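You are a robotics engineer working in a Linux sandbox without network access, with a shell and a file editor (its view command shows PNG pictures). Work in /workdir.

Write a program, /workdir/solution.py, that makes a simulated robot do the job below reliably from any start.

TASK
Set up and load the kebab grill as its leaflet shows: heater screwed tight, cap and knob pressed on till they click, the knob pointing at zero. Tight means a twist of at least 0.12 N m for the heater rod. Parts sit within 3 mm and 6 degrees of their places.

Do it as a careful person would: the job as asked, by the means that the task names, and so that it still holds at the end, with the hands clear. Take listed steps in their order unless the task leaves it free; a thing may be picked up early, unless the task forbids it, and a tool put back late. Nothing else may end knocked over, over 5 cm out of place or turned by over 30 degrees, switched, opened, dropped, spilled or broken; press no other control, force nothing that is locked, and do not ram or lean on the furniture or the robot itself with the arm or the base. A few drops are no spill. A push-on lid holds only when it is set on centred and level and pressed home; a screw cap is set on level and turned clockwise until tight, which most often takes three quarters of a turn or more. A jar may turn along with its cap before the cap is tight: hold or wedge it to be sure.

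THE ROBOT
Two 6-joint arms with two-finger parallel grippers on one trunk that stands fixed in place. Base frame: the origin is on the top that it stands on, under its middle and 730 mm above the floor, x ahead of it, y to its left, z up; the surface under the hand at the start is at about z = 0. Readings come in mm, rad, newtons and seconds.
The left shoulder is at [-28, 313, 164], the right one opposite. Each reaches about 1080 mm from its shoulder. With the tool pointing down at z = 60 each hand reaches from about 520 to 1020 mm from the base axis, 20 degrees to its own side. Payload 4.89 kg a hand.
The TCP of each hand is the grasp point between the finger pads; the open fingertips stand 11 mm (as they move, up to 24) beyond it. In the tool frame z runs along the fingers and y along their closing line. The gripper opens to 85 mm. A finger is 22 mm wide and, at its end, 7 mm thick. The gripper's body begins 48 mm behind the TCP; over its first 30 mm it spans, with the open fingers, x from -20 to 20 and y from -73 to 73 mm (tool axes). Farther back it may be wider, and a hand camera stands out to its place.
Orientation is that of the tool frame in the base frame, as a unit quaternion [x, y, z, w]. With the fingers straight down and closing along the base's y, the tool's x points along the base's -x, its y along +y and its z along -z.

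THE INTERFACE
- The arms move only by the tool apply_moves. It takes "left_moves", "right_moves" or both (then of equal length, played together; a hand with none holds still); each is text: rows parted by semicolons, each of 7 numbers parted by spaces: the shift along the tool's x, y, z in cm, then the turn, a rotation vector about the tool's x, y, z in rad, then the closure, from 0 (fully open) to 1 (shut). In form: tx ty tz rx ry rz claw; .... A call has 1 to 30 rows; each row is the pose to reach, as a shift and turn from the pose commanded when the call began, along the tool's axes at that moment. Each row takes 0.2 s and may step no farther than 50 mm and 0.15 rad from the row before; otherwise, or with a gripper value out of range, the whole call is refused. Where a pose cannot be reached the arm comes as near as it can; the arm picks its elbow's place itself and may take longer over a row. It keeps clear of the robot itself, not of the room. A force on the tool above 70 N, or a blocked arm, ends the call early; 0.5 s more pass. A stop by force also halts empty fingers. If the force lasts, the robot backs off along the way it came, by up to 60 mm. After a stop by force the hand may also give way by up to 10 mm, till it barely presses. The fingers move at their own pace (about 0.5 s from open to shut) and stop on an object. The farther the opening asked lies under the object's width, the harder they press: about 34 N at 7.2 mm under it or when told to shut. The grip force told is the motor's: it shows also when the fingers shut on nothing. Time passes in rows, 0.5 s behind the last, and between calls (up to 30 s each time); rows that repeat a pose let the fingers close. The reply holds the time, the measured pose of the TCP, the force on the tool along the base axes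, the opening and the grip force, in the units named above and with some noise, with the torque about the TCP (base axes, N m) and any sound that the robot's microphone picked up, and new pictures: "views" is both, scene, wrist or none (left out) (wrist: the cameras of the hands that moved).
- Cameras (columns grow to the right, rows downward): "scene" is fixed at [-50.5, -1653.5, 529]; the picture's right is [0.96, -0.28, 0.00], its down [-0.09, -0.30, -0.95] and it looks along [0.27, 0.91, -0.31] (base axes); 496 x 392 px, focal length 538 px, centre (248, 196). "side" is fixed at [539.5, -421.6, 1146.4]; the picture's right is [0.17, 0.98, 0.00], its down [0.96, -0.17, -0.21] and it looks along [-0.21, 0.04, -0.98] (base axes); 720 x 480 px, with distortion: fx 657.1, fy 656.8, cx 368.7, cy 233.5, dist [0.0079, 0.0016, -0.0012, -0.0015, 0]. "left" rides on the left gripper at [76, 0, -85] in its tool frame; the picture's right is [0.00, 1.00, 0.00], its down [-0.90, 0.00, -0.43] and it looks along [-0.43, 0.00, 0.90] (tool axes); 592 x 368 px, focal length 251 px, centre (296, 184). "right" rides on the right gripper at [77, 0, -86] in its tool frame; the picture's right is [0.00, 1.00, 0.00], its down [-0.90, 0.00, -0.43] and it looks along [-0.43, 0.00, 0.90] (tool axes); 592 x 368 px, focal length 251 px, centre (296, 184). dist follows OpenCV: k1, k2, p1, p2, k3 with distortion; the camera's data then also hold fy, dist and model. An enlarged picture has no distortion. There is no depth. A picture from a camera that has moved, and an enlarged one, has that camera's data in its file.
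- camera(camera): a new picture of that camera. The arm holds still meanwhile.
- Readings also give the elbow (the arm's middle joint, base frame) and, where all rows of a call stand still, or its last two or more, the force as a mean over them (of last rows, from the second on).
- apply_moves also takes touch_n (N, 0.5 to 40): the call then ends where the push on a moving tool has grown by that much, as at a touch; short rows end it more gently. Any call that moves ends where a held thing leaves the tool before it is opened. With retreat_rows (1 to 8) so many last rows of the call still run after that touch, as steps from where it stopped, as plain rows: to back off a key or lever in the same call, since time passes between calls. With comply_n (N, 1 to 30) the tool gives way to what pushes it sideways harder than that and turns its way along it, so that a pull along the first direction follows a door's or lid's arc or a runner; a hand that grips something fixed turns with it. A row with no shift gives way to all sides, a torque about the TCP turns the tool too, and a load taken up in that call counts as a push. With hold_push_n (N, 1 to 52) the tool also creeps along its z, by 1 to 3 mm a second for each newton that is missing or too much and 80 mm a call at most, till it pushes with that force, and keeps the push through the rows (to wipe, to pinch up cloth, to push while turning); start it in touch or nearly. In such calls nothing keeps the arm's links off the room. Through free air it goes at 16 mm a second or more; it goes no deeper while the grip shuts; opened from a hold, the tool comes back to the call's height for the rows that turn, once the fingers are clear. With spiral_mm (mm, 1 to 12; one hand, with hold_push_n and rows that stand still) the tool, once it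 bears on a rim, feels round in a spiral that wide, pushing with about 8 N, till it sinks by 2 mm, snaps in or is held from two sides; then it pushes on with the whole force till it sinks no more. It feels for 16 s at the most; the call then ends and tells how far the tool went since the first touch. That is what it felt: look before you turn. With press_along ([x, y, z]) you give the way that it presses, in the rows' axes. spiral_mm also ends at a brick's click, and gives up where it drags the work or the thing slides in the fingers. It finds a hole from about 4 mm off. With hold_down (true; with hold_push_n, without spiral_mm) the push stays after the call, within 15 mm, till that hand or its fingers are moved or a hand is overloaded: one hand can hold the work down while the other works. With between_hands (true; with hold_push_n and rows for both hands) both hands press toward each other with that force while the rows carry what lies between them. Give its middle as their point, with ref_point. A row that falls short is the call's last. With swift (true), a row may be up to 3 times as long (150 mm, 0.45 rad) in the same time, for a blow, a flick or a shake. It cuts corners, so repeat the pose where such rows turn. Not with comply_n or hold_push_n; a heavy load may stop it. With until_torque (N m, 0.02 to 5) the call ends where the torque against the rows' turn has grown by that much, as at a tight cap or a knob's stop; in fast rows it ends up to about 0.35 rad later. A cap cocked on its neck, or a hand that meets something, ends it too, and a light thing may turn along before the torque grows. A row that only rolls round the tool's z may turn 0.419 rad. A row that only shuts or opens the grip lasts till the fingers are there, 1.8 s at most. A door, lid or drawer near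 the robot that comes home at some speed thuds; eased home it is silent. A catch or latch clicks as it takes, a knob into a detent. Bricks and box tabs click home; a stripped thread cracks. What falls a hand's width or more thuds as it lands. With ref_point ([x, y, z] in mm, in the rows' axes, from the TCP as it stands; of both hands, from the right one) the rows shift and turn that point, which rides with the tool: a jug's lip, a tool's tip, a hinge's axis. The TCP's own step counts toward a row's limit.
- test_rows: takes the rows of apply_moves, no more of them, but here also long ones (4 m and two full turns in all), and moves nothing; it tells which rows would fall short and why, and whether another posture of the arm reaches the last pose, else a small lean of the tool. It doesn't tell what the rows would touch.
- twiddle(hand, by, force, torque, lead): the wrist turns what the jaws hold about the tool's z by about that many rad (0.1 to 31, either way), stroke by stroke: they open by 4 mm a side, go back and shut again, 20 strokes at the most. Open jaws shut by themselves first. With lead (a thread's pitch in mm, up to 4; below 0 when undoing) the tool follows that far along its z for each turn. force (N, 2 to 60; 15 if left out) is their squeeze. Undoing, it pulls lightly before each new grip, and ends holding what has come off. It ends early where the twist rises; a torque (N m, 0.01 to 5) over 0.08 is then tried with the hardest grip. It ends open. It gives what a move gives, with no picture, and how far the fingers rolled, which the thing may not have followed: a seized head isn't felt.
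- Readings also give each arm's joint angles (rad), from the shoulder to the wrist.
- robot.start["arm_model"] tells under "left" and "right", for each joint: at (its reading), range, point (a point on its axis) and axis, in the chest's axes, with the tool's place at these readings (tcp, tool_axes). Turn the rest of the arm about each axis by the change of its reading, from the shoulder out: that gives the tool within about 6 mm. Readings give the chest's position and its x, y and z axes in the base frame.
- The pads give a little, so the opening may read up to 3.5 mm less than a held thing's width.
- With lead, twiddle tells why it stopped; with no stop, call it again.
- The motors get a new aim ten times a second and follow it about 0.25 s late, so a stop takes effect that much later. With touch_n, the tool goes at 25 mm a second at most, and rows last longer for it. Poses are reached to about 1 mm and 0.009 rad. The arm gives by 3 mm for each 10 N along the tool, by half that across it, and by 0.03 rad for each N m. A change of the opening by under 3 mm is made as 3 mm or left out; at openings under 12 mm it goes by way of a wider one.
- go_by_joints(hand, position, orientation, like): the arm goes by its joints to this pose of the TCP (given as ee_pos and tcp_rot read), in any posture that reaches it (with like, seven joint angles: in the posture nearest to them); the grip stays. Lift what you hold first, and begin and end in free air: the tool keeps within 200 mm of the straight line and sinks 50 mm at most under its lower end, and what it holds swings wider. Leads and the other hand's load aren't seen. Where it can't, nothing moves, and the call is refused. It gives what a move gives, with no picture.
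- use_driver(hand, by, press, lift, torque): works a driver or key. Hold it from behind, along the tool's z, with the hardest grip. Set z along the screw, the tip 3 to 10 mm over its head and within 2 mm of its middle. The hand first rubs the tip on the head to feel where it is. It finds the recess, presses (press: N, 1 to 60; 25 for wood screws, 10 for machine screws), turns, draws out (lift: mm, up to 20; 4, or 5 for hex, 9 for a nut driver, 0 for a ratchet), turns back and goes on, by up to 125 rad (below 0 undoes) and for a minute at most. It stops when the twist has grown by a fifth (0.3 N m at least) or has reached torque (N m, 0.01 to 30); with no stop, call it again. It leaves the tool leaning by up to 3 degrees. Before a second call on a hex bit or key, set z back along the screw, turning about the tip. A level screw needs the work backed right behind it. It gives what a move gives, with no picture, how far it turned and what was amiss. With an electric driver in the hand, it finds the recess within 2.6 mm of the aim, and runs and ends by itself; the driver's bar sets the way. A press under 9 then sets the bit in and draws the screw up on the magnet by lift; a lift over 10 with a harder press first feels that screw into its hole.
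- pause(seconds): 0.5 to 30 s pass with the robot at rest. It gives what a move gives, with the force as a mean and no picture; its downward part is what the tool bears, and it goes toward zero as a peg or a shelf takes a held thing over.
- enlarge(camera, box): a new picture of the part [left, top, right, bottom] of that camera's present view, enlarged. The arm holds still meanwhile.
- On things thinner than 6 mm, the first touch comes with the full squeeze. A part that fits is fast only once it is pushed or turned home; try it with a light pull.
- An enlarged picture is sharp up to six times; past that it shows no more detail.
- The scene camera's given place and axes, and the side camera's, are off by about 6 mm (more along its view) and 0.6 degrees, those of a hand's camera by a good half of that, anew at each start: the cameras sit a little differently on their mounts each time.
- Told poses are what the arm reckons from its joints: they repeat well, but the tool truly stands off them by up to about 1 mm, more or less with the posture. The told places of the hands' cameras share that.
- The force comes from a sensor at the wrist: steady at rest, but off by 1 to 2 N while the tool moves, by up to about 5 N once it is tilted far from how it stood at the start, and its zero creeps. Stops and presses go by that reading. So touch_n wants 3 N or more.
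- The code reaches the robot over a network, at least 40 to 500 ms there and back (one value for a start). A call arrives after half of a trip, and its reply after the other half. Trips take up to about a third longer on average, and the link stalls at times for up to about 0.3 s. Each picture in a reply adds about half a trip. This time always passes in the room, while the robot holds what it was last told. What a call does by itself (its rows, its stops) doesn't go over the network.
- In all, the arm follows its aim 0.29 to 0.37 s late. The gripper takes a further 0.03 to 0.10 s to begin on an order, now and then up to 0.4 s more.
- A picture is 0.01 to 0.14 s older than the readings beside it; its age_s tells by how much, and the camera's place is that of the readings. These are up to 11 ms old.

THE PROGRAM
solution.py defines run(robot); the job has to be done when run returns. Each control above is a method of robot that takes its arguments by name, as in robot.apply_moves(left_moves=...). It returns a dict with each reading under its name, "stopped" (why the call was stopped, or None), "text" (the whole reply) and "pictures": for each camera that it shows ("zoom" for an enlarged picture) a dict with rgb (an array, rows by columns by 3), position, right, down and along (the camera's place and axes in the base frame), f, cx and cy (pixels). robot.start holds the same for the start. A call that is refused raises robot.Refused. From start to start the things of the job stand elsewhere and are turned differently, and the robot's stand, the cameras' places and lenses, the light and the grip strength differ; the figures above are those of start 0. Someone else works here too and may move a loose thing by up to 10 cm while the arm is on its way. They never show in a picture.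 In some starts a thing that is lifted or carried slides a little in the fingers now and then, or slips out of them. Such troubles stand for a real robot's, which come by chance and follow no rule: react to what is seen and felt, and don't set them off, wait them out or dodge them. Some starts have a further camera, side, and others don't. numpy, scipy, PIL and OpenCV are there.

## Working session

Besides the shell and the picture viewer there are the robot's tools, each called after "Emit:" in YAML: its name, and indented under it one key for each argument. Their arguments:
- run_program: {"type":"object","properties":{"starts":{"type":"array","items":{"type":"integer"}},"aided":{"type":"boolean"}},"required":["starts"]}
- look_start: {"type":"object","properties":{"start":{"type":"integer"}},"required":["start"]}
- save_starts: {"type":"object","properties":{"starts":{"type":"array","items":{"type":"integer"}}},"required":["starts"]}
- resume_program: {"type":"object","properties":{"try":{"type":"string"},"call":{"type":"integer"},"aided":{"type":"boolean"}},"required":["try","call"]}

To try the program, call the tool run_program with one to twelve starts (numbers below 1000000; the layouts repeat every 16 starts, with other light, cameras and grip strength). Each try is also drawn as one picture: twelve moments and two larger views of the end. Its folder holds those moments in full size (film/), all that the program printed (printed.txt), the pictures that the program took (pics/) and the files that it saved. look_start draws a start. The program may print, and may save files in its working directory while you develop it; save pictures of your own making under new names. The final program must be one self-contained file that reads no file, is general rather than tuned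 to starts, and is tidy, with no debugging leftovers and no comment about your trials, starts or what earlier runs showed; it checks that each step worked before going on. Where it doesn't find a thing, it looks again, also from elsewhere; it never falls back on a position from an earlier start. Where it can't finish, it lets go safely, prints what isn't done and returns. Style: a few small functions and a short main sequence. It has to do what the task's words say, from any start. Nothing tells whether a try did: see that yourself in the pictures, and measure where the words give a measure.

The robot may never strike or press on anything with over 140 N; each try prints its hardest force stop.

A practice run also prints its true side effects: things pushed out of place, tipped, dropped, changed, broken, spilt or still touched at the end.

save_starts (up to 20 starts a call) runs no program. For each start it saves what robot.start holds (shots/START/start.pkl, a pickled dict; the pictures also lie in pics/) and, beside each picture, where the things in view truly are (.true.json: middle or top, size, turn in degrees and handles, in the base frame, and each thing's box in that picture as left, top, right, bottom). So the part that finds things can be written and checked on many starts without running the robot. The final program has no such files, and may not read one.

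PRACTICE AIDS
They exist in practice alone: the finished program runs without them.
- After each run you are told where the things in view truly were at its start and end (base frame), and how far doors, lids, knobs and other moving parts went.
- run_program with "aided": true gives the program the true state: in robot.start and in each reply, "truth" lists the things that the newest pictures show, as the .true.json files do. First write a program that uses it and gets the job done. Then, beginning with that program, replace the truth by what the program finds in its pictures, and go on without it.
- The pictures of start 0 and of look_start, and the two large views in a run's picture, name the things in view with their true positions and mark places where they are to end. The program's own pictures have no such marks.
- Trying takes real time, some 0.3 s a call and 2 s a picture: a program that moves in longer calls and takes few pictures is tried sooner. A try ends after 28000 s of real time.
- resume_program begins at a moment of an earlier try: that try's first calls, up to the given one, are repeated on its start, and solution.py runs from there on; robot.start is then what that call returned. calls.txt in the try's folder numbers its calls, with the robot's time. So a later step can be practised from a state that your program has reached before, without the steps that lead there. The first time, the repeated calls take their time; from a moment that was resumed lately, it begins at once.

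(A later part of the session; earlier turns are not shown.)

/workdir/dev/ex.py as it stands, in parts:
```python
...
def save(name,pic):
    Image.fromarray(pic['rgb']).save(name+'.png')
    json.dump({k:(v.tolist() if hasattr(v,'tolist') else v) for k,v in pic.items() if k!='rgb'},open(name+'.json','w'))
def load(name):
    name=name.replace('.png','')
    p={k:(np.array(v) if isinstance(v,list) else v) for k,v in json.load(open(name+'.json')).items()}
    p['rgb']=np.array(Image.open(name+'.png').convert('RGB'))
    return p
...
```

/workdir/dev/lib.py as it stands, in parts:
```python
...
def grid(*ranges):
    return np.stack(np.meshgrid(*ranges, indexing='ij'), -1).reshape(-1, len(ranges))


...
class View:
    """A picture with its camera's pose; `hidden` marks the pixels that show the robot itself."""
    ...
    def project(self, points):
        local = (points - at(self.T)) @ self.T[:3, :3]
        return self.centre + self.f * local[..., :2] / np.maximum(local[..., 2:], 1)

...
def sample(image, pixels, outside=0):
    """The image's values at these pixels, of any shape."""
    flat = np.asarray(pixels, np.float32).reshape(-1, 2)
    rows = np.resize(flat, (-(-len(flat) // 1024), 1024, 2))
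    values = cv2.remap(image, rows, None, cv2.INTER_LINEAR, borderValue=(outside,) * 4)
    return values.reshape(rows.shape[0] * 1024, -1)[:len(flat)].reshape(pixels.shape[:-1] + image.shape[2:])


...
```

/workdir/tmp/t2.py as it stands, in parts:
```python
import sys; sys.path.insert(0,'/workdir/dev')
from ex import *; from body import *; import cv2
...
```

Emit:
run_program:
  starts: [0,4,5,6,8,9,10,11,12,13,14,15]
  aided: true

```text
start 0: the program ran to its end; ended at 44 s after 40 calls; force stops 0; side effects: none; picture: runs/011_start0/film.png
truly, at the start (base frame, mm): grill base middle [333.0, -430.0, 38.0], turned -92.0 degrees; drip cup middle [240.0, -243.0, 19.0], turned 90.0 degrees; lamb skewer middle [145.0, -753.0, 17.0], turned 135.0 degrees; drip cup middle [481.0, 47.0, 9.0], turned 11.0 degrees; lamb skewer middle [357.0, -692.0, 16.0], turned -149.0 degrees; drip cup middle [41.0, -205.0, 9.0], turned 142.0 degrees; lamb skewer middle [225.0, -494.0, 35.0], turned -116.0 degrees; drip cup middle [320.0, -188.0, 19.0], turned -97.0 degrees; lamb skewer middle [254.0, -531.0, 40.0], turned 6.0 degrees; drip cup middle [240.0, -100.0, 19.0], turned 90.0 degrees; lamb skewer middle [168.0, -674.0, 22.0], turned 126.0 degrees; drip cup middle [316.0, -101.0, 19.0], turned 90.0 degrees; lamb skewer middle [473.0, -596.0, 15.0], turned -34.0 degrees; drip cup middle [155.0, -206.0, 9.0], turned 5.0 degrees; lamb skewer middle [143.0, -564.0, 15.0], turned 25.0 degrees; drip cup middle [218.0, -24.0, 19.0], turned -119.0 degrees
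truly, at the end (base frame, mm): grill base middle [333.0, -430.0, 38.0], turned -92.0 degrees; drip cup middle [240.0, -243.0, 19.0], turned 90.0 degrees; lamb skewer middle [145.0, -753.0, 17.0], turned 135.0 degrees; drip cup middle [481.0, 47.0, 9.0], turned 11.0 degrees; lamb skewer middle [357.0, -692.0, 16.0], turned -149.0 degrees; drip cup middle [41.0, -205.0, 9.0], turned 142.0 degrees; lamb skewer middle [225.0, -494.0, 35.0], turned -116.0 degrees; drip cup middle [320.0, -188.0, 19.0], turned -97.0 degrees; lamb skewer middle [254.0, -531.0, 40.0], turned 6.0 degrees; drip cup middle [240.0, -100.0, 19.0], turned 90.0 degrees; lamb skewer middle [168.0, -674.0, 22.0], turned 126.0 degrees; drip cup middle [316.0, -101.0, 19.0], turned 90.0 degrees; lamb skewer middle [473.0, -596.0, 15.0], turned -34.0 degrees; drip cup middle [155.0, -206.0, 9.0], turned 5.0 degrees; lamb skewer middle [143.0, -564.0, 15.0], turned 25.0 degrees; drip cup middle [218.0, -24.0, 19.0], turned -119.0 degrees
0 left [ 0.66 -0.21  1.54  1.48  1.37  2.25] [354. -40. 560.] 5.4
1 left [ 0.76 -0.11  1.69  1.99  1.17  2.41] [ 355. -126.  532.] 4.5
2 right [-1.06 -0.24  1.45  1.    1.45  0.5 ] [ 285. -559.  561.] 5.1
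3 right [-1.28  0.28  0.92  0.95  1.5   0.28] [ 282. -819.  559.] 4.5

start 4: the program ran to its end; ended at 49 s after 41 calls; force stops 0; side effects: none; picture: runs/011_start4/film.png
truly, at the start (base frame, mm): grill base middle [343.0, -95.0, 38.0], turned -90.0 degrees; drip cup middle [161.0, 31.0, 9.0], turned 89.0 degrees; lamb skewer middle [406.0, -459.0, 25.0], turned 164.0 degrees; drip cup middle [198.0, 207.0, 17.0], turned -84.0 degrees; lamb skewer middle [299.0, -540.0, 15.0], turned -86.0 degrees; drip cup middle [41.0, 266.0, 9.0], turned -119.0 degrees; lamb skewer middle [513.0, -333.0, 22.0], turned -4.0 degrees; drip cup middle [87.0, 90.0, 9.0], turned -102.0 degrees; lamb skewer middle [431.0, -476.0, 15.0], turned 165.0 degrees; drip cup middle [520.0, 236.0, 9.0], turned -104.0 degrees; lamb skewer middle [248.0, -380.0, 16.0], turned 27.0 degrees; drip cup middle [324.0, 153.0, 19.0], turned -147.0 degrees; lamb skewer middle [477.0, -231.0, 15.0], turned 149.0 degrees; drip cup middle [237.0, 289.0, 19.0], turned 90.0 degrees; lamb skewer middle [420.0, -357.0, 27.0], turned 65.0 degrees; drip cup middle [332.0, 327.0, 16.0], turned 76.0 degrees
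truly, at the end (base frame, mm): grill base middle [343.0, -95.0, 38.0], turned -90.0 degrees; drip cup middle [161.0, 31.0, 9.0], turned 89.0 degrees; lamb skewer middle [406.0, -459.0, 25.0], turned 164.0 degrees; drip cup middle [198.0, 207.0, 17.0], turned -84.0 degrees; lamb skewer middle [299.0, -540.0, 15.0], turned -86.0 degrees; drip cup middle [41.0, 266.0, 9.0], turned -119.0 degrees; lamb skewer middle [513.0, -333.0, 22.0], turned -4.0 degrees; drip cup middle [87.0, 90.0, 9.0], turned -102.0 degrees; lamb skewer middle [431.0, -476.0, 15.0], turned 165.0 degrees; drip cup middle [520.0, 236.0, 9.0], turned -104.0 degrees; lamb skewer middle [248.0, -380.0, 16.0], turned 27.0 degrees; drip cup middle [324.0, 153.0, 19.0], turned -147.0 degrees; lamb skewer middle [477.0, -231.0, 15.0], turned 149.0 degrees; drip cup middle [237.0, 289.0, 19.0], turned 90.0 degrees; lamb skewer middle [420.0, -357.0, 27.0], turned 65.0 degrees; drip cup middle [332.0, 327.0, 16.0], turned 76.0 degrees
0 right [ 1.01  0.4   0.83  1.28  1.54 -0.56] [353. 121. 533.] 8.0
1 right [ 0.97  0.32  0.88  0.99  1.71 -0.58] [354.  36. 560.] 4.3
2 right [ 0.58 -0.26  1.49  1.09  1.78 -0.97] [ 354. -224.  561.] 5.0
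3 right [-0.41 -0.66  1.75  1.19  1.8  -1.99] [ 355. -484.  561.] 4.7

start 5: the program ran to its end; ended at 51 s after 40 calls; force stops 0; side effects: none; picture: runs/011_start5/film.png
truly, at the start (base frame, mm): grill base middle [336.0, -399.0, 38.0], turned -89.0 degrees; drip cup middle [237.0, -225.0, 19.0], turned 90.0 degrees; lamb skewer middle [401.0, -579.0, 15.0], turned 82.0 degrees; drip cup middle [528.0, -88.0, 9.0], turned 102.0 degrees; lamb skewer middle [308.0, -605.0, 31.0], turned -107.0 degrees; drip cup middle [237.0, -154.0, 19.0], turned 90.0 degrees; lamb skewer middle [389.0, -650.0, 16.0], turned -55.0 degrees; drip cup middle [109.0, -307.0, 9.0], turned -160.0 degrees; lamb skewer middle [207.0, -717.0, 25.0], turned -179.0 degrees; drip cup middle [306.0, -27.0, 19.0], turned 41.0 degrees; lamb skewer middle [165.0, -542.0, 15.0], turned -22.0 degrees; drip cup middle [138.0, -210.0, 9.0], turned 97.0 degrees; lamb skewer middle [276.0, -724.0, 51.0], turned 138.0 degrees; drip cup middle [15.0, -115.0, 9.0], turned 107.0 degrees; lamb skewer middle [223.0, -529.0, 23.0], turned -35.0 degrees; drip cup middle [420.0, 70.0, 9.0], turned -75.0 degrees
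truly, at the end (base frame, mm): grill base middle [336.0, -399.0, 38.0], turned -89.0 degrees; drip cup middle [237.0, -225.0, 19.0], turned 90.0 degrees; lamb skewer middle [401.0, -579.0, 15.0], turned 82.0 degrees; drip cup middle [528.0, -88.0, 9.0], turned 102.0 degrees; lamb skewer middle [308.0, -605.0, 31.0], turned -107.0 degrees; drip cup middle [237.0, -154.0, 19.0], turned 90.0 degrees; lamb skewer middle [389.0, -650.0, 16.0], turned -55.0 degrees; drip cup middle [109.0, -307.0, 9.0], turned -160.0 degrees; lamb skewer middle [207.0, -717.0, 25.0], turned -179.0 degrees; drip cup middle [306.0, -27.0, 19.0], turned 41.0 degrees; lamb skewer middle [165.0, -542.0, 15.0], turned -22.0 degrees; drip cup middle [138.0, -210.0, 9.0], turned 97.0 degrees; lamb skewer middle [276.0, -724.0, 51.0], turned 138.0 degrees; drip cup middle [15.0, -115.0, 9.0], turned 107.0 degrees; lamb skewer middle [223.0, -529.0, 23.0], turned -35.0 degrees; drip cup middle [420.0, 70.0, 9.0], turned -75.0 degrees
0 left [ 0.6  -0.27  1.57  1.45  1.37  2.19] [356.  -7. 561.] 5.9
1 left [0.97 0.31 1.   1.52 1.43 2.56] [ 355. -268.  560.] 5.4
2 right [-1.02 -0.28  1.49  0.98  1.44  0.54] [ 285. -528.  560.] 5.7
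3 right [-1.26  0.2   1.02  0.98  1.49  0.3 ] [ 286. -788.  561.] 5.6

start 6: the program ran to its end; ended at 57 s after 41 calls; force stops 0; side effects: none; picture: runs/011_start6/film.png
truly, at the start (base frame, mm): grill base middle [343.0, -145.0, 38.0], turned -90.0 degrees; drip cup middle [122.0, 48.0, 9.0], turned -44.0 degrees; lamb skewer middle [395.0, -484.0, 15.0], turned -43.0 degrees; drip cup middle [150.0, -79.0, 9.0], turned 180.0 degrees; lamb skewer middle [159.0, -282.0, 15.0], turned 107.0 degrees; drip cup middle [330.0, 320.0, 9.0], turned 6.0 degrees; lamb skewer middle [278.0, -584.0, 24.0], turned -138.0 degrees; drip cup middle [297.0, 138.0, 19.0], turned -32.0 degrees; lamb skewer middle [160.0, -173.0, 15.0], turned -19.0 degrees; drip cup middle [289.0, 235.0, 19.0], turned -76.0 degrees; lamb skewer middle [276.0, -258.0, 41.0], turned 142.0 degrees; drip cup middle [102.0, 146.0, 9.0], turned 72.0 degrees; lamb skewer middle [426.0, -345.0, 15.0], turned 159.0 degrees; drip cup middle [113.0, 266.0, 9.0], turned 48.0 degrees; lamb skewer middle [330.0, -468.0, 25.0], turned 113.0 degrees; drip cup middle [481.0, 305.0, 9.0], turned -66.0 degrees
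truly, at the end (base frame, mm): grill base middle [343.0, -145.0, 38.0], turned -90.0 degrees; drip cup middle [122.0, 48.0, 9.0], turned -44.0 degrees; lamb skewer middle [395.0, -484.0, 15.0], turned -43.0 degrees; drip cup middle [150.0, -79.0, 9.0], turned 180.0 degrees; lamb skewer middle [159.0, -282.0, 15.0], turned 107.0 degrees; drip cup middle [330.0, 320.0, 9.0], turned 6.0 degrees; lamb skewer middle [278.0, -584.0, 24.0], turned -138.0 degrees; drip cup middle [297.0, 138.0, 19.0], turned -32.0 degrees; lamb skewer middle [160.0, -173.0, 15.0], turned -19.0 degrees; drip cup middle [289.0, 235.0, 19.0], turned -76.0 degrees; lamb skewer middle [276.0, -258.0, 41.0], turned 142.0 degrees; drip cup middle [102.0, 146.0, 9.0], turned 72.0 degrees; lamb skewer middle [426.0, -345.0, 15.0], turned 159.0 degrees; drip cup middle [113.0, 266.0, 9.0], turned 48.0 degrees; lamb skewer middle [330.0, -468.0, 25.0], turned 113.0 degrees; drip cup middle [481.0, 305.0, 9.0], turned -66.0 degrees
0 right [0.86 0.32 0.98 1.5  1.41 2.46] [285. 244. 561.] 8.1
1 right [ 0.92  0.19  1.03  1.03  1.72 -0.63] [356. -15. 560.] 7.1
2 right [ 0.45 -0.36  1.56  1.09  1.8  -1.1 ] [ 356. -276.  561.] 5.3
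3 right [-0.64 -0.68  1.77  1.25  1.78 -2.23] [ 355. -536.  561.] 5.4

start 8: the program ran to its end; ended at 45 s after 40 calls; force stops 0; side effects: none; picture: runs/011_start8/film.png
truly, at the start (base frame, mm): grill base middle [292.0, -445.0, 38.0], turned -90.0 degrees; drip cup middle [103.0, -239.0, 9.0], turned 168.0 degrees; lamb skewer middle [389.0, -619.0, 15.0], turned 105.0 degrees; drip cup middle [277.0, -281.0, 19.0], turned 131.0 degrees; lamb skewer middle [322.0, -673.0, 21.0], turned 94.0 degrees; drip cup middle [180.0, -184.0, 19.0], turned 87.0 degrees; lamb skewer middle [122.0, -681.0, 15.0], turned 160.0 degrees; drip cup middle [263.0, -204.0, 19.0], turned 90.0 degrees; lamb skewer middle [318.0, -609.0, 21.0], turned -90.0 degrees; drip cup middle [47.0, -129.0, 9.0], turned -80.0 degrees; lamb skewer middle [351.0, -770.0, 15.0], turned -10.0 degrees; drip cup middle [262.0, -78.0, 19.0], turned 152.0 degrees; lamb skewer middle [228.0, -773.0, 42.0], turned 145.0 degrees; drip cup middle [187.0, -61.0, 19.0], turned 90.0 degrees; lamb skewer middle [104.0, -539.0, 15.0], turned 81.0 degrees; drip cup middle [367.0, 36.0, 9.0], turned -140.0 degrees
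truly, at the end (base frame, mm): grill base middle [292.0, -445.0, 38.0], turned -90.0 degrees; drip cup middle [103.0, -239.0, 9.0], turned 168.0 degrees; lamb skewer middle [389.0, -619.0, 15.0], turned 105.0 degrees; drip cup middle [277.0, -281.0, 19.0], turned 131.0 degrees; lamb skewer middle [322.0, -673.0, 21.0], turned 94.0 degrees; drip cup middle [180.0, -184.0, 19.0], turned 87.0 degrees; lamb skewer middle [122.0, -681.0, 15.0], turned 160.0 degrees; drip cup middle [263.0, -204.0, 19.0], turned 90.0 degrees; lamb skewer middle [318.0, -609.0, 21.0], turned -90.0 degrees; drip cup middle [47.0, -129.0, 9.0], turned -80.0 degrees; lamb skewer middle [351.0, -770.0, 15.0], turned -10.0 degrees; drip cup middle [262.0, -78.0, 19.0], turned 152.0 degrees; lamb skewer middle [228.0, -773.0, 42.0], turned 145.0 degrees; drip cup middle [187.0, -61.0, 19.0], turned 90.0 degrees; lamb skewer middle [104.0, -539.0, 15.0], turned 81.0 degrees; drip cup middle [367.0, 36.0, 9.0], turned -140.0 degrees
0 left [ 0.7  -0.18  1.51  1.5   1.38  2.28] [355. -55. 560.] 5.4
1 left [ 0.78 -0.08  1.66  2.01  1.18  2.44] [ 355. -142.  533.] 5.2
2 right [-1.08 -0.22  1.44  1.    1.45  0.48] [ 285. -577.  560.] 5.6
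3 right [-1.28  0.31  0.88  0.95  1.5   0.27] [ 286. -837.  560.] 5.2

start 9: the program ran to its end; ended at 50 s after 40 calls; force stops 0; side effects: none; picture: runs/011_start9/film.png
truly, at the start (base frame, mm): grill base middle [342.0, -495.0, 38.0], turned -90.0 degrees; drip cup middle [237.0, -325.0, 19.0], turned 90.0 degrees; lamb skewer middle [293.0, -948.0, 15.0], turned -70.0 degrees; drip cup middle [335.0, -336.0, 19.0], turned -170.0 degrees; lamb skewer middle [183.0, -858.0, 21.0], turned -132.0 degrees; drip cup middle [88.0, -191.0, 9.0], turned -100.0 degrees; lamb skewer middle [185.0, -568.0, 15.0], turned -139.0 degrees; drip cup middle [451.0, -11.0, 9.0], turned 27.0 degrees; lamb skewer middle [260.0, -830.0, 25.0], turned 80.0 degrees; drip cup middle [342.0, -23.0, 9.0], turned -54.0 degrees; lamb skewer middle [382.0, -777.0, 19.0], turned 128.0 degrees; drip cup middle [313.0, -182.0, 19.0], turned 90.0 degrees; lamb skewer middle [417.0, -710.0, 15.0], turned 121.0 degrees; drip cup middle [148.0, -312.0, 9.0], turned -113.0 degrees; lamb skewer middle [89.0, -624.0, 15.0], turned -154.0 degrees; drip cup middle [131.0, -86.0, 9.0], turned 108.0 degrees
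truly, at the end (base frame, mm): grill base middle [342.0, -495.0, 38.0], turned -90.0 degrees; drip cup middle [237.0, -325.0, 19.0], turned 90.0 degrees; lamb skewer middle [293.0, -948.0, 15.0], turned -70.0 degrees; drip cup middle [335.0, -336.0, 19.0], turned -170.0 degrees; lamb skewer middle [183.0, -858.0, 21.0], turned -132.0 degrees; drip cup middle [88.0, -191.0, 9.0], turned -100.0 degrees; lamb skewer middle [185.0, -568.0, 15.0], turned -139.0 degrees; drip cup middle [451.0, -11.0, 9.0], turned 27.0 degrees; lamb skewer middle [260.0, -830.0, 25.0], turned 80.0 degrees; drip cup middle [342.0, -23.0, 9.0], turned -54.0 degrees; lamb skewer middle [382.0, -777.0, 19.0], turned 128.0 degrees; drip cup middle [313.0, -182.0, 19.0], turned 90.0 degrees; lamb skewer middle [417.0, -710.0, 15.0], turned 121.0 degrees; drip cup middle [148.0, -312.0, 9.0], turned -113.0 degrees; lamb skewer middle [89.0, -624.0, 15.0], turned -154.0 degrees; drip cup middle [131.0, -86.0, 9.0], turned 108.0 degrees
0 left [ 0.78 -0.08  1.43  1.53  1.4   2.37] [ 356. -105.  560.] 5.7
1 left [1.17 0.08 1.53 2.13 1.58 2.7 ] [ 232. -242.  542.] 5.7
2 right [-1.14 -0.13  1.36  1.    1.46  0.42] [ 286. -625.  562.] 6.0
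3 right [-1.31  0.45  0.67  0.87  1.51  0.25] [ 286. -884.  560.] 5.1

start 10: the program ran to its end; ended at 66 s after 40 calls; force stops 0; side effects: none; picture: runs/011_start10/film.png
truly, at the start (base frame, mm): grill base middle [293.0, -445.0, 38.0], turned -90.0 degrees; drip cup middle [19.0, -282.0, 9.0], turned 70.0 degrees; lamb skewer middle [100.0, -572.0, 15.0], turned 123.0 degrees; drip cup middle [206.0, -278.0, 19.0], turned -162.0 degrees; lamb skewer middle [139.0, -822.0, 22.0], turned 131.0 degrees; drip cup middle [270.0, -32.0, 19.0], turned 38.0 degrees; lamb skewer middle [118.0, -730.0, 15.0], turned -13.0 degrees; drip cup middle [420.0, -3.0, 9.0], turned 93.0 degrees; lamb skewer middle [319.0, -632.0, 21.0], turned -137.0 degrees; drip cup middle [84.0, -99.0, 9.0], turned -10.0 degrees; lamb skewer middle [233.0, -596.0, 38.0], turned 141.0 degrees; drip cup middle [277.0, -163.0, 19.0], turned 36.0 degrees; lamb skewer middle [381.0, -713.0, 15.0], turned 109.0 degrees; drip cup middle [172.0, -10.0, 14.0], turned -178.0 degrees; lamb skewer middle [173.0, -886.0, 16.0], turned 120.0 degrees; drip cup middle [282.0, -294.0, 19.0], turned -98.0 degrees
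truly, at the end (base frame, mm): grill base middle [293.0, -445.0, 38.0], turned -90.0 degrees; drip cup middle [19.0, -282.0, 9.0], turned 70.0 degrees; lamb skewer middle [100.0, -572.0, 15.0], turned 123.0 degrees; drip cup middle [206.0, -278.0, 19.0], turned -162.0 degrees; lamb skewer middle [139.0, -822.0, 22.0], turned 131.0 degrees; drip cup middle [270.0, -32.0, 19.0], turned 38.0 degrees; lamb skewer middle [118.0, -730.0, 15.0], turned -13.0 degrees; drip cup middle [420.0, -3.0, 9.0], turned 93.0 degrees; lamb skewer middle [319.0, -632.0, 21.0], turned -137.0 degrees; drip cup middle [84.0, -99.0, 9.0], turned -10.0 degrees; lamb skewer middle [233.0, -596.0, 38.0], turned 141.0 degrees; drip cup middle [277.0, -163.0, 19.0], turned 36.0 degrees; lamb skewer middle [381.0, -713.0, 15.0], turned 109.0 degrees; drip cup middle [172.0, -10.0, 14.0], turned -178.0 degrees; lamb skewer middle [173.0, -886.0, 16.0], turned 120.0 degrees; drip cup middle [282.0, -294.0, 19.0], turned -98.0 degrees
0 left [ 0.69 -0.18  1.5   1.49  1.37  2.28] [354. -56. 561.] 7.3
1 left [1.02 0.43 0.83 1.48 1.44 2.6 ] [ 355. -315.  561.] 7.2
2 right [-1.08 -0.22  1.44  1.    1.45  0.48] [ 286. -576.  560.] 7.5
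3 right [-1.28  0.31  0.88  0.94  1.5   0.28] [ 286. -836.  559.] 6.4

start 11: the program ran to its end; ended at 47 s after 41 calls; force stops 0; side effects: none; picture: runs/011_start11/film.png
truly, at the start (base frame, mm): grill base middle [309.0, -85.0, 38.0], turned -89.0 degrees; drip cup middle [237.0, 75.0, 19.0], turned 90.0 degrees; lamb skewer middle [476.0, -190.0, 15.0], turned 152.0 degrees; drip cup middle [312.0, 195.0, 19.0], turned -23.0 degrees; lamb skewer middle [453.0, -350.0, 15.0], turned 4.0 degrees; drip cup middle [349.0, 373.0, 9.0], turned 120.0 degrees; lamb skewer middle [406.0, -304.0, 15.0], turned 162.0 degrees; drip cup middle [130.0, 139.0, 9.0], turned -90.0 degrees; lamb skewer middle [185.0, -274.0, 15.0], turned -10.0 degrees; drip cup middle [310.0, 287.0, 19.0], turned -18.0 degrees; lamb skewer middle [253.0, -544.0, 15.0], turned -94.0 degrees; drip cup middle [524.0, 340.0, 9.0], turned -61.0 degrees; lamb skewer middle [248.0, -176.0, 15.0], turned 66.0 degrees; drip cup middle [237.0, 289.0, 19.0], turned 90.0 degrees; lamb skewer middle [361.0, -394.0, 30.0], turned 129.0 degrees; drip cup middle [108.0, 240.0, 9.0], turned 117.0 degrees
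truly, at the end (base frame, mm): grill base middle [309.0, -85.0, 38.0], turned -89.0 degrees; drip cup middle [237.0, 75.0, 19.0], turned 90.0 degrees; lamb skewer middle [476.0, -190.0, 15.0], turned 152.0 degrees; drip cup middle [312.0, 195.0, 19.0], turned -23.0 degrees; lamb skewer middle [453.0, -350.0, 15.0], turned 4.0 degrees; drip cup middle [349.0, 373.0, 9.0], turned 120.0 degrees; lamb skewer middle [406.0, -304.0, 15.0], turned 162.0 degrees; drip cup middle [130.0, 139.0, 9.0], turned -90.0 degrees; lamb skewer middle [185.0, -274.0, 15.0], turned -10.0 degrees; drip cup middle [310.0, 287.0, 19.0], turned -18.0 degrees; lamb skewer middle [253.0, -544.0, 15.0], turned -94.0 degrees; drip cup middle [524.0, 340.0, 9.0], turned -61.0 degrees; lamb skewer middle [248.0, -176.0, 15.0], turned 66.0 degrees; drip cup middle [237.0, 289.0, 19.0], turned 90.0 degrees; lamb skewer middle [361.0, -394.0, 30.0], turned 129.0 degrees; drip cup middle [108.0, 240.0, 9.0], turned 117.0 degrees
0 right [ 1.02  0.43  0.78  1.26  1.55 -0.55] [354. 132. 533.] 7.4
1 right [ 0.98  0.34  0.84  0.98  1.71 -0.58] [355.  46. 559.] 4.7
2 right [ 0.61 -0.24  1.48  1.09  1.78 -0.94] [ 354. -214.  561.] 5.0
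3 right [-0.36 -0.65  1.74  1.19  1.81 -1.94] [ 355. -473.  562.] 5.2

start 12: the program ran to its end; ended at 68 s after 40 calls; force stops 0; side effects: none; picture: runs/011_start12/film.png
truly, at the start (base frame, mm): grill base middle [342.0, 5.0, 38.0], turned -90.0 degrees; drip cup middle [268.0, 370.0, 19.0], turned -60.0 degrees; lamb skewer middle [100.0, -240.0, 15.0], turned 115.0 degrees; drip cup middle [313.0, 175.0, 19.0], turned 90.0 degrees; lamb skewer middle [382.0, -269.0, 15.0], turned 20.0 degrees; drip cup middle [237.0, 246.0, 19.0], turned 90.0 degrees; lamb skewer middle [352.0, -434.0, 15.0], turned -80.0 degrees; drip cup middle [74.0, 103.0, 9.0], turned -130.0 degrees; lamb skewer middle [162.0, -260.0, 15.0], turned 141.0 degrees; drip cup middle [156.0, 281.0, 9.0], turned 143.0 degrees; lamb skewer middle [392.0, -205.0, 15.0], turned -161.0 degrees; drip cup middle [620.0, 307.0, 9.0], turned -179.0 degrees; lamb skewer middle [171.0, -181.0, 20.0], turned -68.0 degrees; drip cup middle [47.0, 257.0, 9.0], turned -154.0 degrees; lamb skewer middle [467.0, -83.0, 15.0], turned -28.0 degrees; drip cup middle [471.0, 472.0, 9.0], turned -10.0 degrees
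truly, at the end (base frame, mm): grill base middle [342.0, 5.0, 38.0], turned -90.0 degrees; drip cup middle [268.0, 370.0, 19.0], turned -60.0 degrees; lamb skewer middle [100.0, -240.0, 15.0], turned 115.0 degrees; drip cup middle [313.0, 175.0, 19.0], turned 90.0 degrees; lamb skewer middle [382.0, -269.0, 15.0], turned 20.0 degrees; drip cup middle [237.0, 246.0, 19.0], turned 90.0 degrees; lamb skewer middle [352.0, -434.0, 15.0], turned -80.0 degrees; drip cup middle [74.0, 103.0, 9.0], turned -130.0 degrees; lamb skewer middle [162.0, -260.0, 15.0], turned 141.0 degrees; drip cup middle [156.0, 281.0, 9.0], turned 143.0 degrees; lamb skewer middle [392.0, -205.0, 15.0], turned -161.0 degrees; drip cup middle [620.0, 307.0, 9.0], turned -179.0 degrees; lamb skewer middle [171.0, -181.0, 20.0], turned -68.0 degrees; drip cup middle [47.0, 257.0, 9.0], turned -154.0 degrees; lamb skewer middle [467.0, -83.0, 15.0], turned -28.0 degrees; drip cup middle [471.0, 472.0, 9.0], turned -10.0 degrees
0 right [0.8  0.18 1.39 2.   1.19 2.45] [285. 221. 532.] 8.2
1 right [0.73 0.08 1.27 1.52 1.38 2.31] [284. 134. 560.] 6.7
2 right [ 0.78 -0.05  1.31  1.07  1.75 -0.78] [ 354. -127.  560.] 8.3
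3 right [ 0.06 -0.55  1.68  1.12  1.82 -1.51] [ 355. -386.  560.] 6.9

start 13: the program ran to its end; ended at 53 s after 40 calls; force stops 0; side effects: none; picture: runs/011_start13/film.png
truly, at the start (base frame, mm): grill base middle [357.0, -391.0, 38.0], turned -89.0 degrees; drip cup middle [105.0, -84.0, 9.0], turned -33.0 degrees; lamb skewer middle [384.0, -603.0, 15.0], turned -177.0 degrees; drip cup middle [313.0, -225.0, 19.0], turned 90.0 degrees; lamb skewer middle [375.0, -810.0, 18.0], turned 144.0 degrees; drip cup middle [291.0, -153.0, 19.0], turned -91.0 degrees; lamb skewer middle [410.0, -705.0, 17.0], turned -61.0 degrees; drip cup middle [274.0, -68.0, 19.0], turned 71.0 degrees; lamb skewer middle [434.0, -575.0, 15.0], turned 32.0 degrees; drip cup middle [101.0, 5.0, 9.0], turned -110.0 degrees; lamb skewer middle [172.0, -462.0, 15.0], turned -6.0 degrees; drip cup middle [167.0, -324.0, 9.0], turned -81.0 degrees; lamb skewer middle [195.0, -646.0, 15.0], turned -19.0 degrees; drip cup middle [67.0, -260.0, 9.0], turned 157.0 degrees; lamb skewer middle [301.0, -622.0, 32.0], turned 142.0 degrees; drip cup middle [431.0, 62.0, 9.0], turned -125.0 degrees
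truly, at the end (base frame, mm): grill base middle [357.0, -391.0, 38.0], turned -89.0 degrees; drip cup middle [105.0, -84.0, 9.0], turned -33.0 degrees; lamb skewer middle [384.0, -603.0, 15.0], turned -177.0 degrees; drip cup middle [313.0, -225.0, 19.0], turned 90.0 degrees; lamb skewer middle [375.0, -810.0, 18.0], turned 144.0 degrees; drip cup middle [291.0, -153.0, 19.0], turned -91.0 degrees; lamb skewer middle [410.0, -705.0, 17.0], turned -61.0 degrees; drip cup middle [274.0, -68.0, 19.0], turned 71.0 degrees; lamb skewer middle [434.0, -575.0, 15.0], turned 32.0 degrees; drip cup middle [101.0, 5.0, 9.0], turned -110.0 degrees; lamb skewer middle [172.0, -462.0, 15.0], turned -6.0 degrees; drip cup middle [167.0, -324.0, 9.0], turned -81.0 degrees; lamb skewer middle [195.0, -646.0, 15.0], turned -19.0 degrees; drip cup middle [67.0, -260.0, 9.0], turned 157.0 degrees; lamb skewer middle [301.0, -622.0, 32.0], turned 142.0 degrees; drip cup middle [431.0, 62.0, 9.0], turned -125.0 degrees
0 left [ 0.84  0.32  0.88  1.    1.74 -0.71] [284.  -0. 561.] 6.1
1 left [0.97 0.28 1.04 1.54 1.44 2.56] [ 355. -261.  561.] 7.5
2 right [-1.   -0.3   1.5   0.99  1.44  0.56] [ 285. -521.  560.] 6.3
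3 right [-1.26  0.18  1.04  0.98  1.49  0.3 ] [ 284. -781.  560.] 5.4

start 14: the program ran to its end; ended at 50 s after 40 calls; force stops 0; side effects: none; picture: runs/011_start14/film.png
truly, at the start (base frame, mm): grill base middle [355.0, -16.0, 38.0], turned -86.0 degrees; drip cup middle [237.0, 175.0, 19.0], turned 90.0 degrees; lamb skewer middle [237.0, -199.0, 33.0], turned 13.0 degrees; drip cup middle [313.0, 175.0, 19.0], turned 90.0 degrees; lamb skewer middle [383.0, -350.0, 33.0], turned -24.0 degrees; drip cup middle [125.0, 181.0, 9.0], turned 54.0 degrees; lamb skewer middle [253.0, -360.0, 25.0], turned -102.0 degrees; drip cup middle [313.0, 246.0, 19.0], turned 90.0 degrees; lamb skewer middle [175.0, -198.0, 16.0], turned 48.0 degrees; drip cup middle [239.0, 285.0, 19.0], turned -177.0 degrees; lamb skewer middle [435.0, -372.0, 15.0], turned -142.0 degrees; drip cup middle [313.0, 318.0, 19.0], turned 90.0 degrees; lamb skewer middle [326.0, -471.0, 15.0], turned -107.0 degrees; drip cup middle [92.0, 296.0, 9.0], turned -28.0 degrees; lamb skewer middle [175.0, 29.0, 15.0], turned -55.0 degrees; drip cup middle [296.0, 418.0, 19.0], turned 157.0 degrees
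truly, at the end (base frame, mm): grill base middle [355.0, -16.0, 38.0], turned -86.0 degrees; drip cup middle [237.0, 175.0, 19.0], turned 90.0 degrees; lamb skewer middle [237.0, -199.0, 33.0], turned 13.0 degrees; drip cup middle [313.0, 175.0, 19.0], turned 90.0 degrees; lamb skewer middle [383.0, -350.0, 33.0], turned -24.0 degrees; drip cup middle [125.0, 181.0, 9.0], turned 54.0 degrees; lamb skewer middle [253.0, -360.0, 25.0], turned -102.0 degrees; drip cup middle [313.0, 246.0, 19.0], turned 90.0 degrees; lamb skewer middle [175.0, -198.0, 16.0], turned 48.0 degrees; drip cup middle [239.0, 285.0, 19.0], turned -177.0 degrees; lamb skewer middle [435.0, -372.0, 15.0], turned -142.0 degrees; drip cup middle [313.0, 318.0, 19.0], turned 90.0 degrees; lamb skewer middle [326.0, -471.0, 15.0], turned -107.0 degrees; drip cup middle [92.0, 296.0, 9.0], turned -28.0 degrees; lamb skewer middle [175.0, 29.0, 15.0], turned -55.0 degrees; drip cup middle [296.0, 418.0, 19.0], turned 157.0 degrees
0 right [0.77 0.14 1.44 2.   1.17 2.42] [285. 200. 534.] 6.2
1 right [0.7  0.04 1.31 1.5  1.38 2.28] [285. 115. 560.] 4.5
2 right [ 0.74 -0.1   1.36  1.08  1.76 -0.81] [ 355. -147.  560.] 6.5
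3 right [-0.03 -0.57  1.7   1.13  1.82 -1.6 ] [ 357. -405.  559.] 4.8

start 15: the program ran to its end; ended at 64 s after 41 calls; force stops 0; side effects: none; picture: runs/011_start15/film.png
truly, at the start (base frame, mm): grill base middle [303.0, -296.0, 38.0], turned -89.0 degrees; drip cup middle [83.0, -185.0, 9.0], turned -78.0 degrees; lamb skewer middle [407.0, -591.0, 15.0], turned 81.0 degrees; drip cup middle [269.0, -109.0, 19.0], turned 171.0 degrees; lamb skewer middle [344.0, -522.0, 32.0], turned -2.0 degrees; drip cup middle [131.0, 15.0, 9.0], turned -151.0 degrees; lamb skewer middle [405.0, -639.0, 15.0], turned 61.0 degrees; drip cup middle [515.0, -24.0, 9.0], turned 2.0 degrees; lamb skewer middle [164.0, -661.0, 15.0], turned -50.0 degrees; drip cup middle [87.0, 126.0, 9.0], turned 44.0 degrees; lamb skewer middle [431.0, -557.0, 15.0], turned 84.0 degrees; drip cup middle [252.0, 22.0, 19.0], turned -2.0 degrees; lamb skewer middle [315.0, -735.0, 21.0], turned -148.0 degrees; drip cup middle [237.0, 89.0, 19.0], turned 90.0 degrees; lamb skewer middle [375.0, -743.0, 15.0], turned -3.0 degrees; drip cup middle [421.0, 179.0, 9.0], turned 161.0 degrees
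truly, at the end (base frame, mm): grill base middle [303.0, -296.0, 38.0], turned -89.0 degrees; drip cup middle [83.0, -185.0, 9.0], turned -78.0 degrees; lamb skewer middle [407.0, -591.0, 15.0], turned 81.0 degrees; drip cup middle [269.0, -109.0, 19.0], turned 171.0 degrees; lamb skewer middle [344.0, -522.0, 32.0], turned -2.0 degrees; drip cup middle [131.0, 15.0, 9.0], turned -151.0 degrees; lamb skewer middle [405.0, -639.0, 15.0], turned 61.0 degrees; drip cup middle [515.0, -24.0, 9.0], turned 2.0 degrees; lamb skewer middle [164.0, -661.0, 15.0], turned -50.0 degrees; drip cup middle [87.0, 126.0, 9.0], turned 44.0 degrees; lamb skewer middle [431.0, -557.0, 15.0], turned 84.0 degrees; drip cup middle [252.0, 22.0, 19.0], turned -2.0 degrees; lamb skewer middle [315.0, -735.0, 21.0], turned -148.0 degrees; drip cup middle [237.0, 89.0, 19.0], turned 90.0 degrees; lamb skewer middle [375.0, -743.0, 15.0], turned -3.0 degrees; drip cup middle [421.0, 179.0, 9.0], turned 161.0 degrees
0 right [ 0.66 -0.01  1.35  1.51  1.38  2.25] [286.  95. 559.] 8.3
1 right [ 0.7  -0.14  1.39  1.08  1.76 -0.85] [ 354. -166.  560.] 7.7
2 right [-0.12 -0.6   1.71  1.14  1.82 -1.7 ] [ 355. -425.  560.] 5.9
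3 right [-1.12 -0.56  1.75  1.42  1.68 -2.7 ] [ 354. -686.  560.] 5.8
```

```bash
cd /workdir; cat > dev/data.py <<'E'
import sys,glob,pickle,json,time; sys.path.insert(0,'/workdir/dev')
from lib import *
from PIL import Image
np.set_printoptions(precision=2,suppress=True,linewidth=160)
def mk(d):
    v=View.__new__(View); v.__dict__.update(d); v.cache={}; return v
def survey_views(s):
    f=sorted(glob.glob(f'/workdir/runs/01[01]_start{s}/views.pkl'))[-1]
    d=pickle.load(open(f,'rb'))
    return {k:([mk(x) for x in v] if k=='first' else (v[0],[mk(x) for x in v[1]])) for k,v in d.items()}
def truth(s):
    th={}
    for f in glob.glob(f'/workdir/shots/{s}/pics/*.true.json'):
        for t in json.load(open(f))['things']: th[(t['name'],tuple(t['centre']))]=t
    return list(th.values())
def tile(ims,cols):
    H=max(i.shape[0] for i in ims); W=max(i.shape[1] for i in ims); rows=-(-len(ims)//cols)
    m=np.zeros((rows*H,cols*W,3),np.uint8)
    for k,im in enumerate(ims): m[k//cols*H:k//cols*H+im.shape[0],k%cols*W:k%cols*W+im.shape[1]]=im
    return m
def show(im,name='m'): Image.fromarray(im).save(f'/workdir/tmp/{name}.png')
E
cat > tmp/t.py <<'E'
import sys; sys.path.insert(0,'/workdir/dev')
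from data import *
ims=[]
for s in range(16):
    d=survey_views(s); gy=[t for t in truth(s) if t['name']=='grill base'][0]['centre'][1]
    P=np.c_[grid(np.arange(690,-40,-1.4),gy+np.arange(620,-620,-1.4)),np.full(522*886,10.)].reshape(522,886,3)
    im=np.zeros((522,886,3),np.uint8); best=np.full((522,886),1e9)
    for k in range(4):
        if k not in d: continue
        for v in d[k][1][1::2]:
            uv=v.project(P); c=np.abs(P[...,1]-(gy+(390,130,-130,-390)[k]))+1000*sample(v.hidden,uv,1)+5000*(sample(v.hidden*0,uv,1))
            m=c<best; im[m]=sample(v.rgb,uv)[m]; best[m]=c[m]
    cv2.putText(im,str(s),(5,25),0,0.9,(255,255,0),2)
    ims.append(im)
for g in range(4): show(tile(ims[4*g:4*g+4],2),f'o{g}')
E
python3 tmp/t.py
```

```text
Traceback (most recent call last):
  File "/workdir/tmp/t.py", line 11, in <module>
    uv=v.project(P); c=np.abs(P[...,1]-(gy+(390,130,-130,-390)[k]))+1000*sample(v.hidden,uv,1)+5000*(sample(v.hidden*0,uv,1))
                                                                    ~~~~^~~~~~~~~~~~~~~~~~~~~~
OverflowError: Python integer 1000 out of bounds for uint8
```

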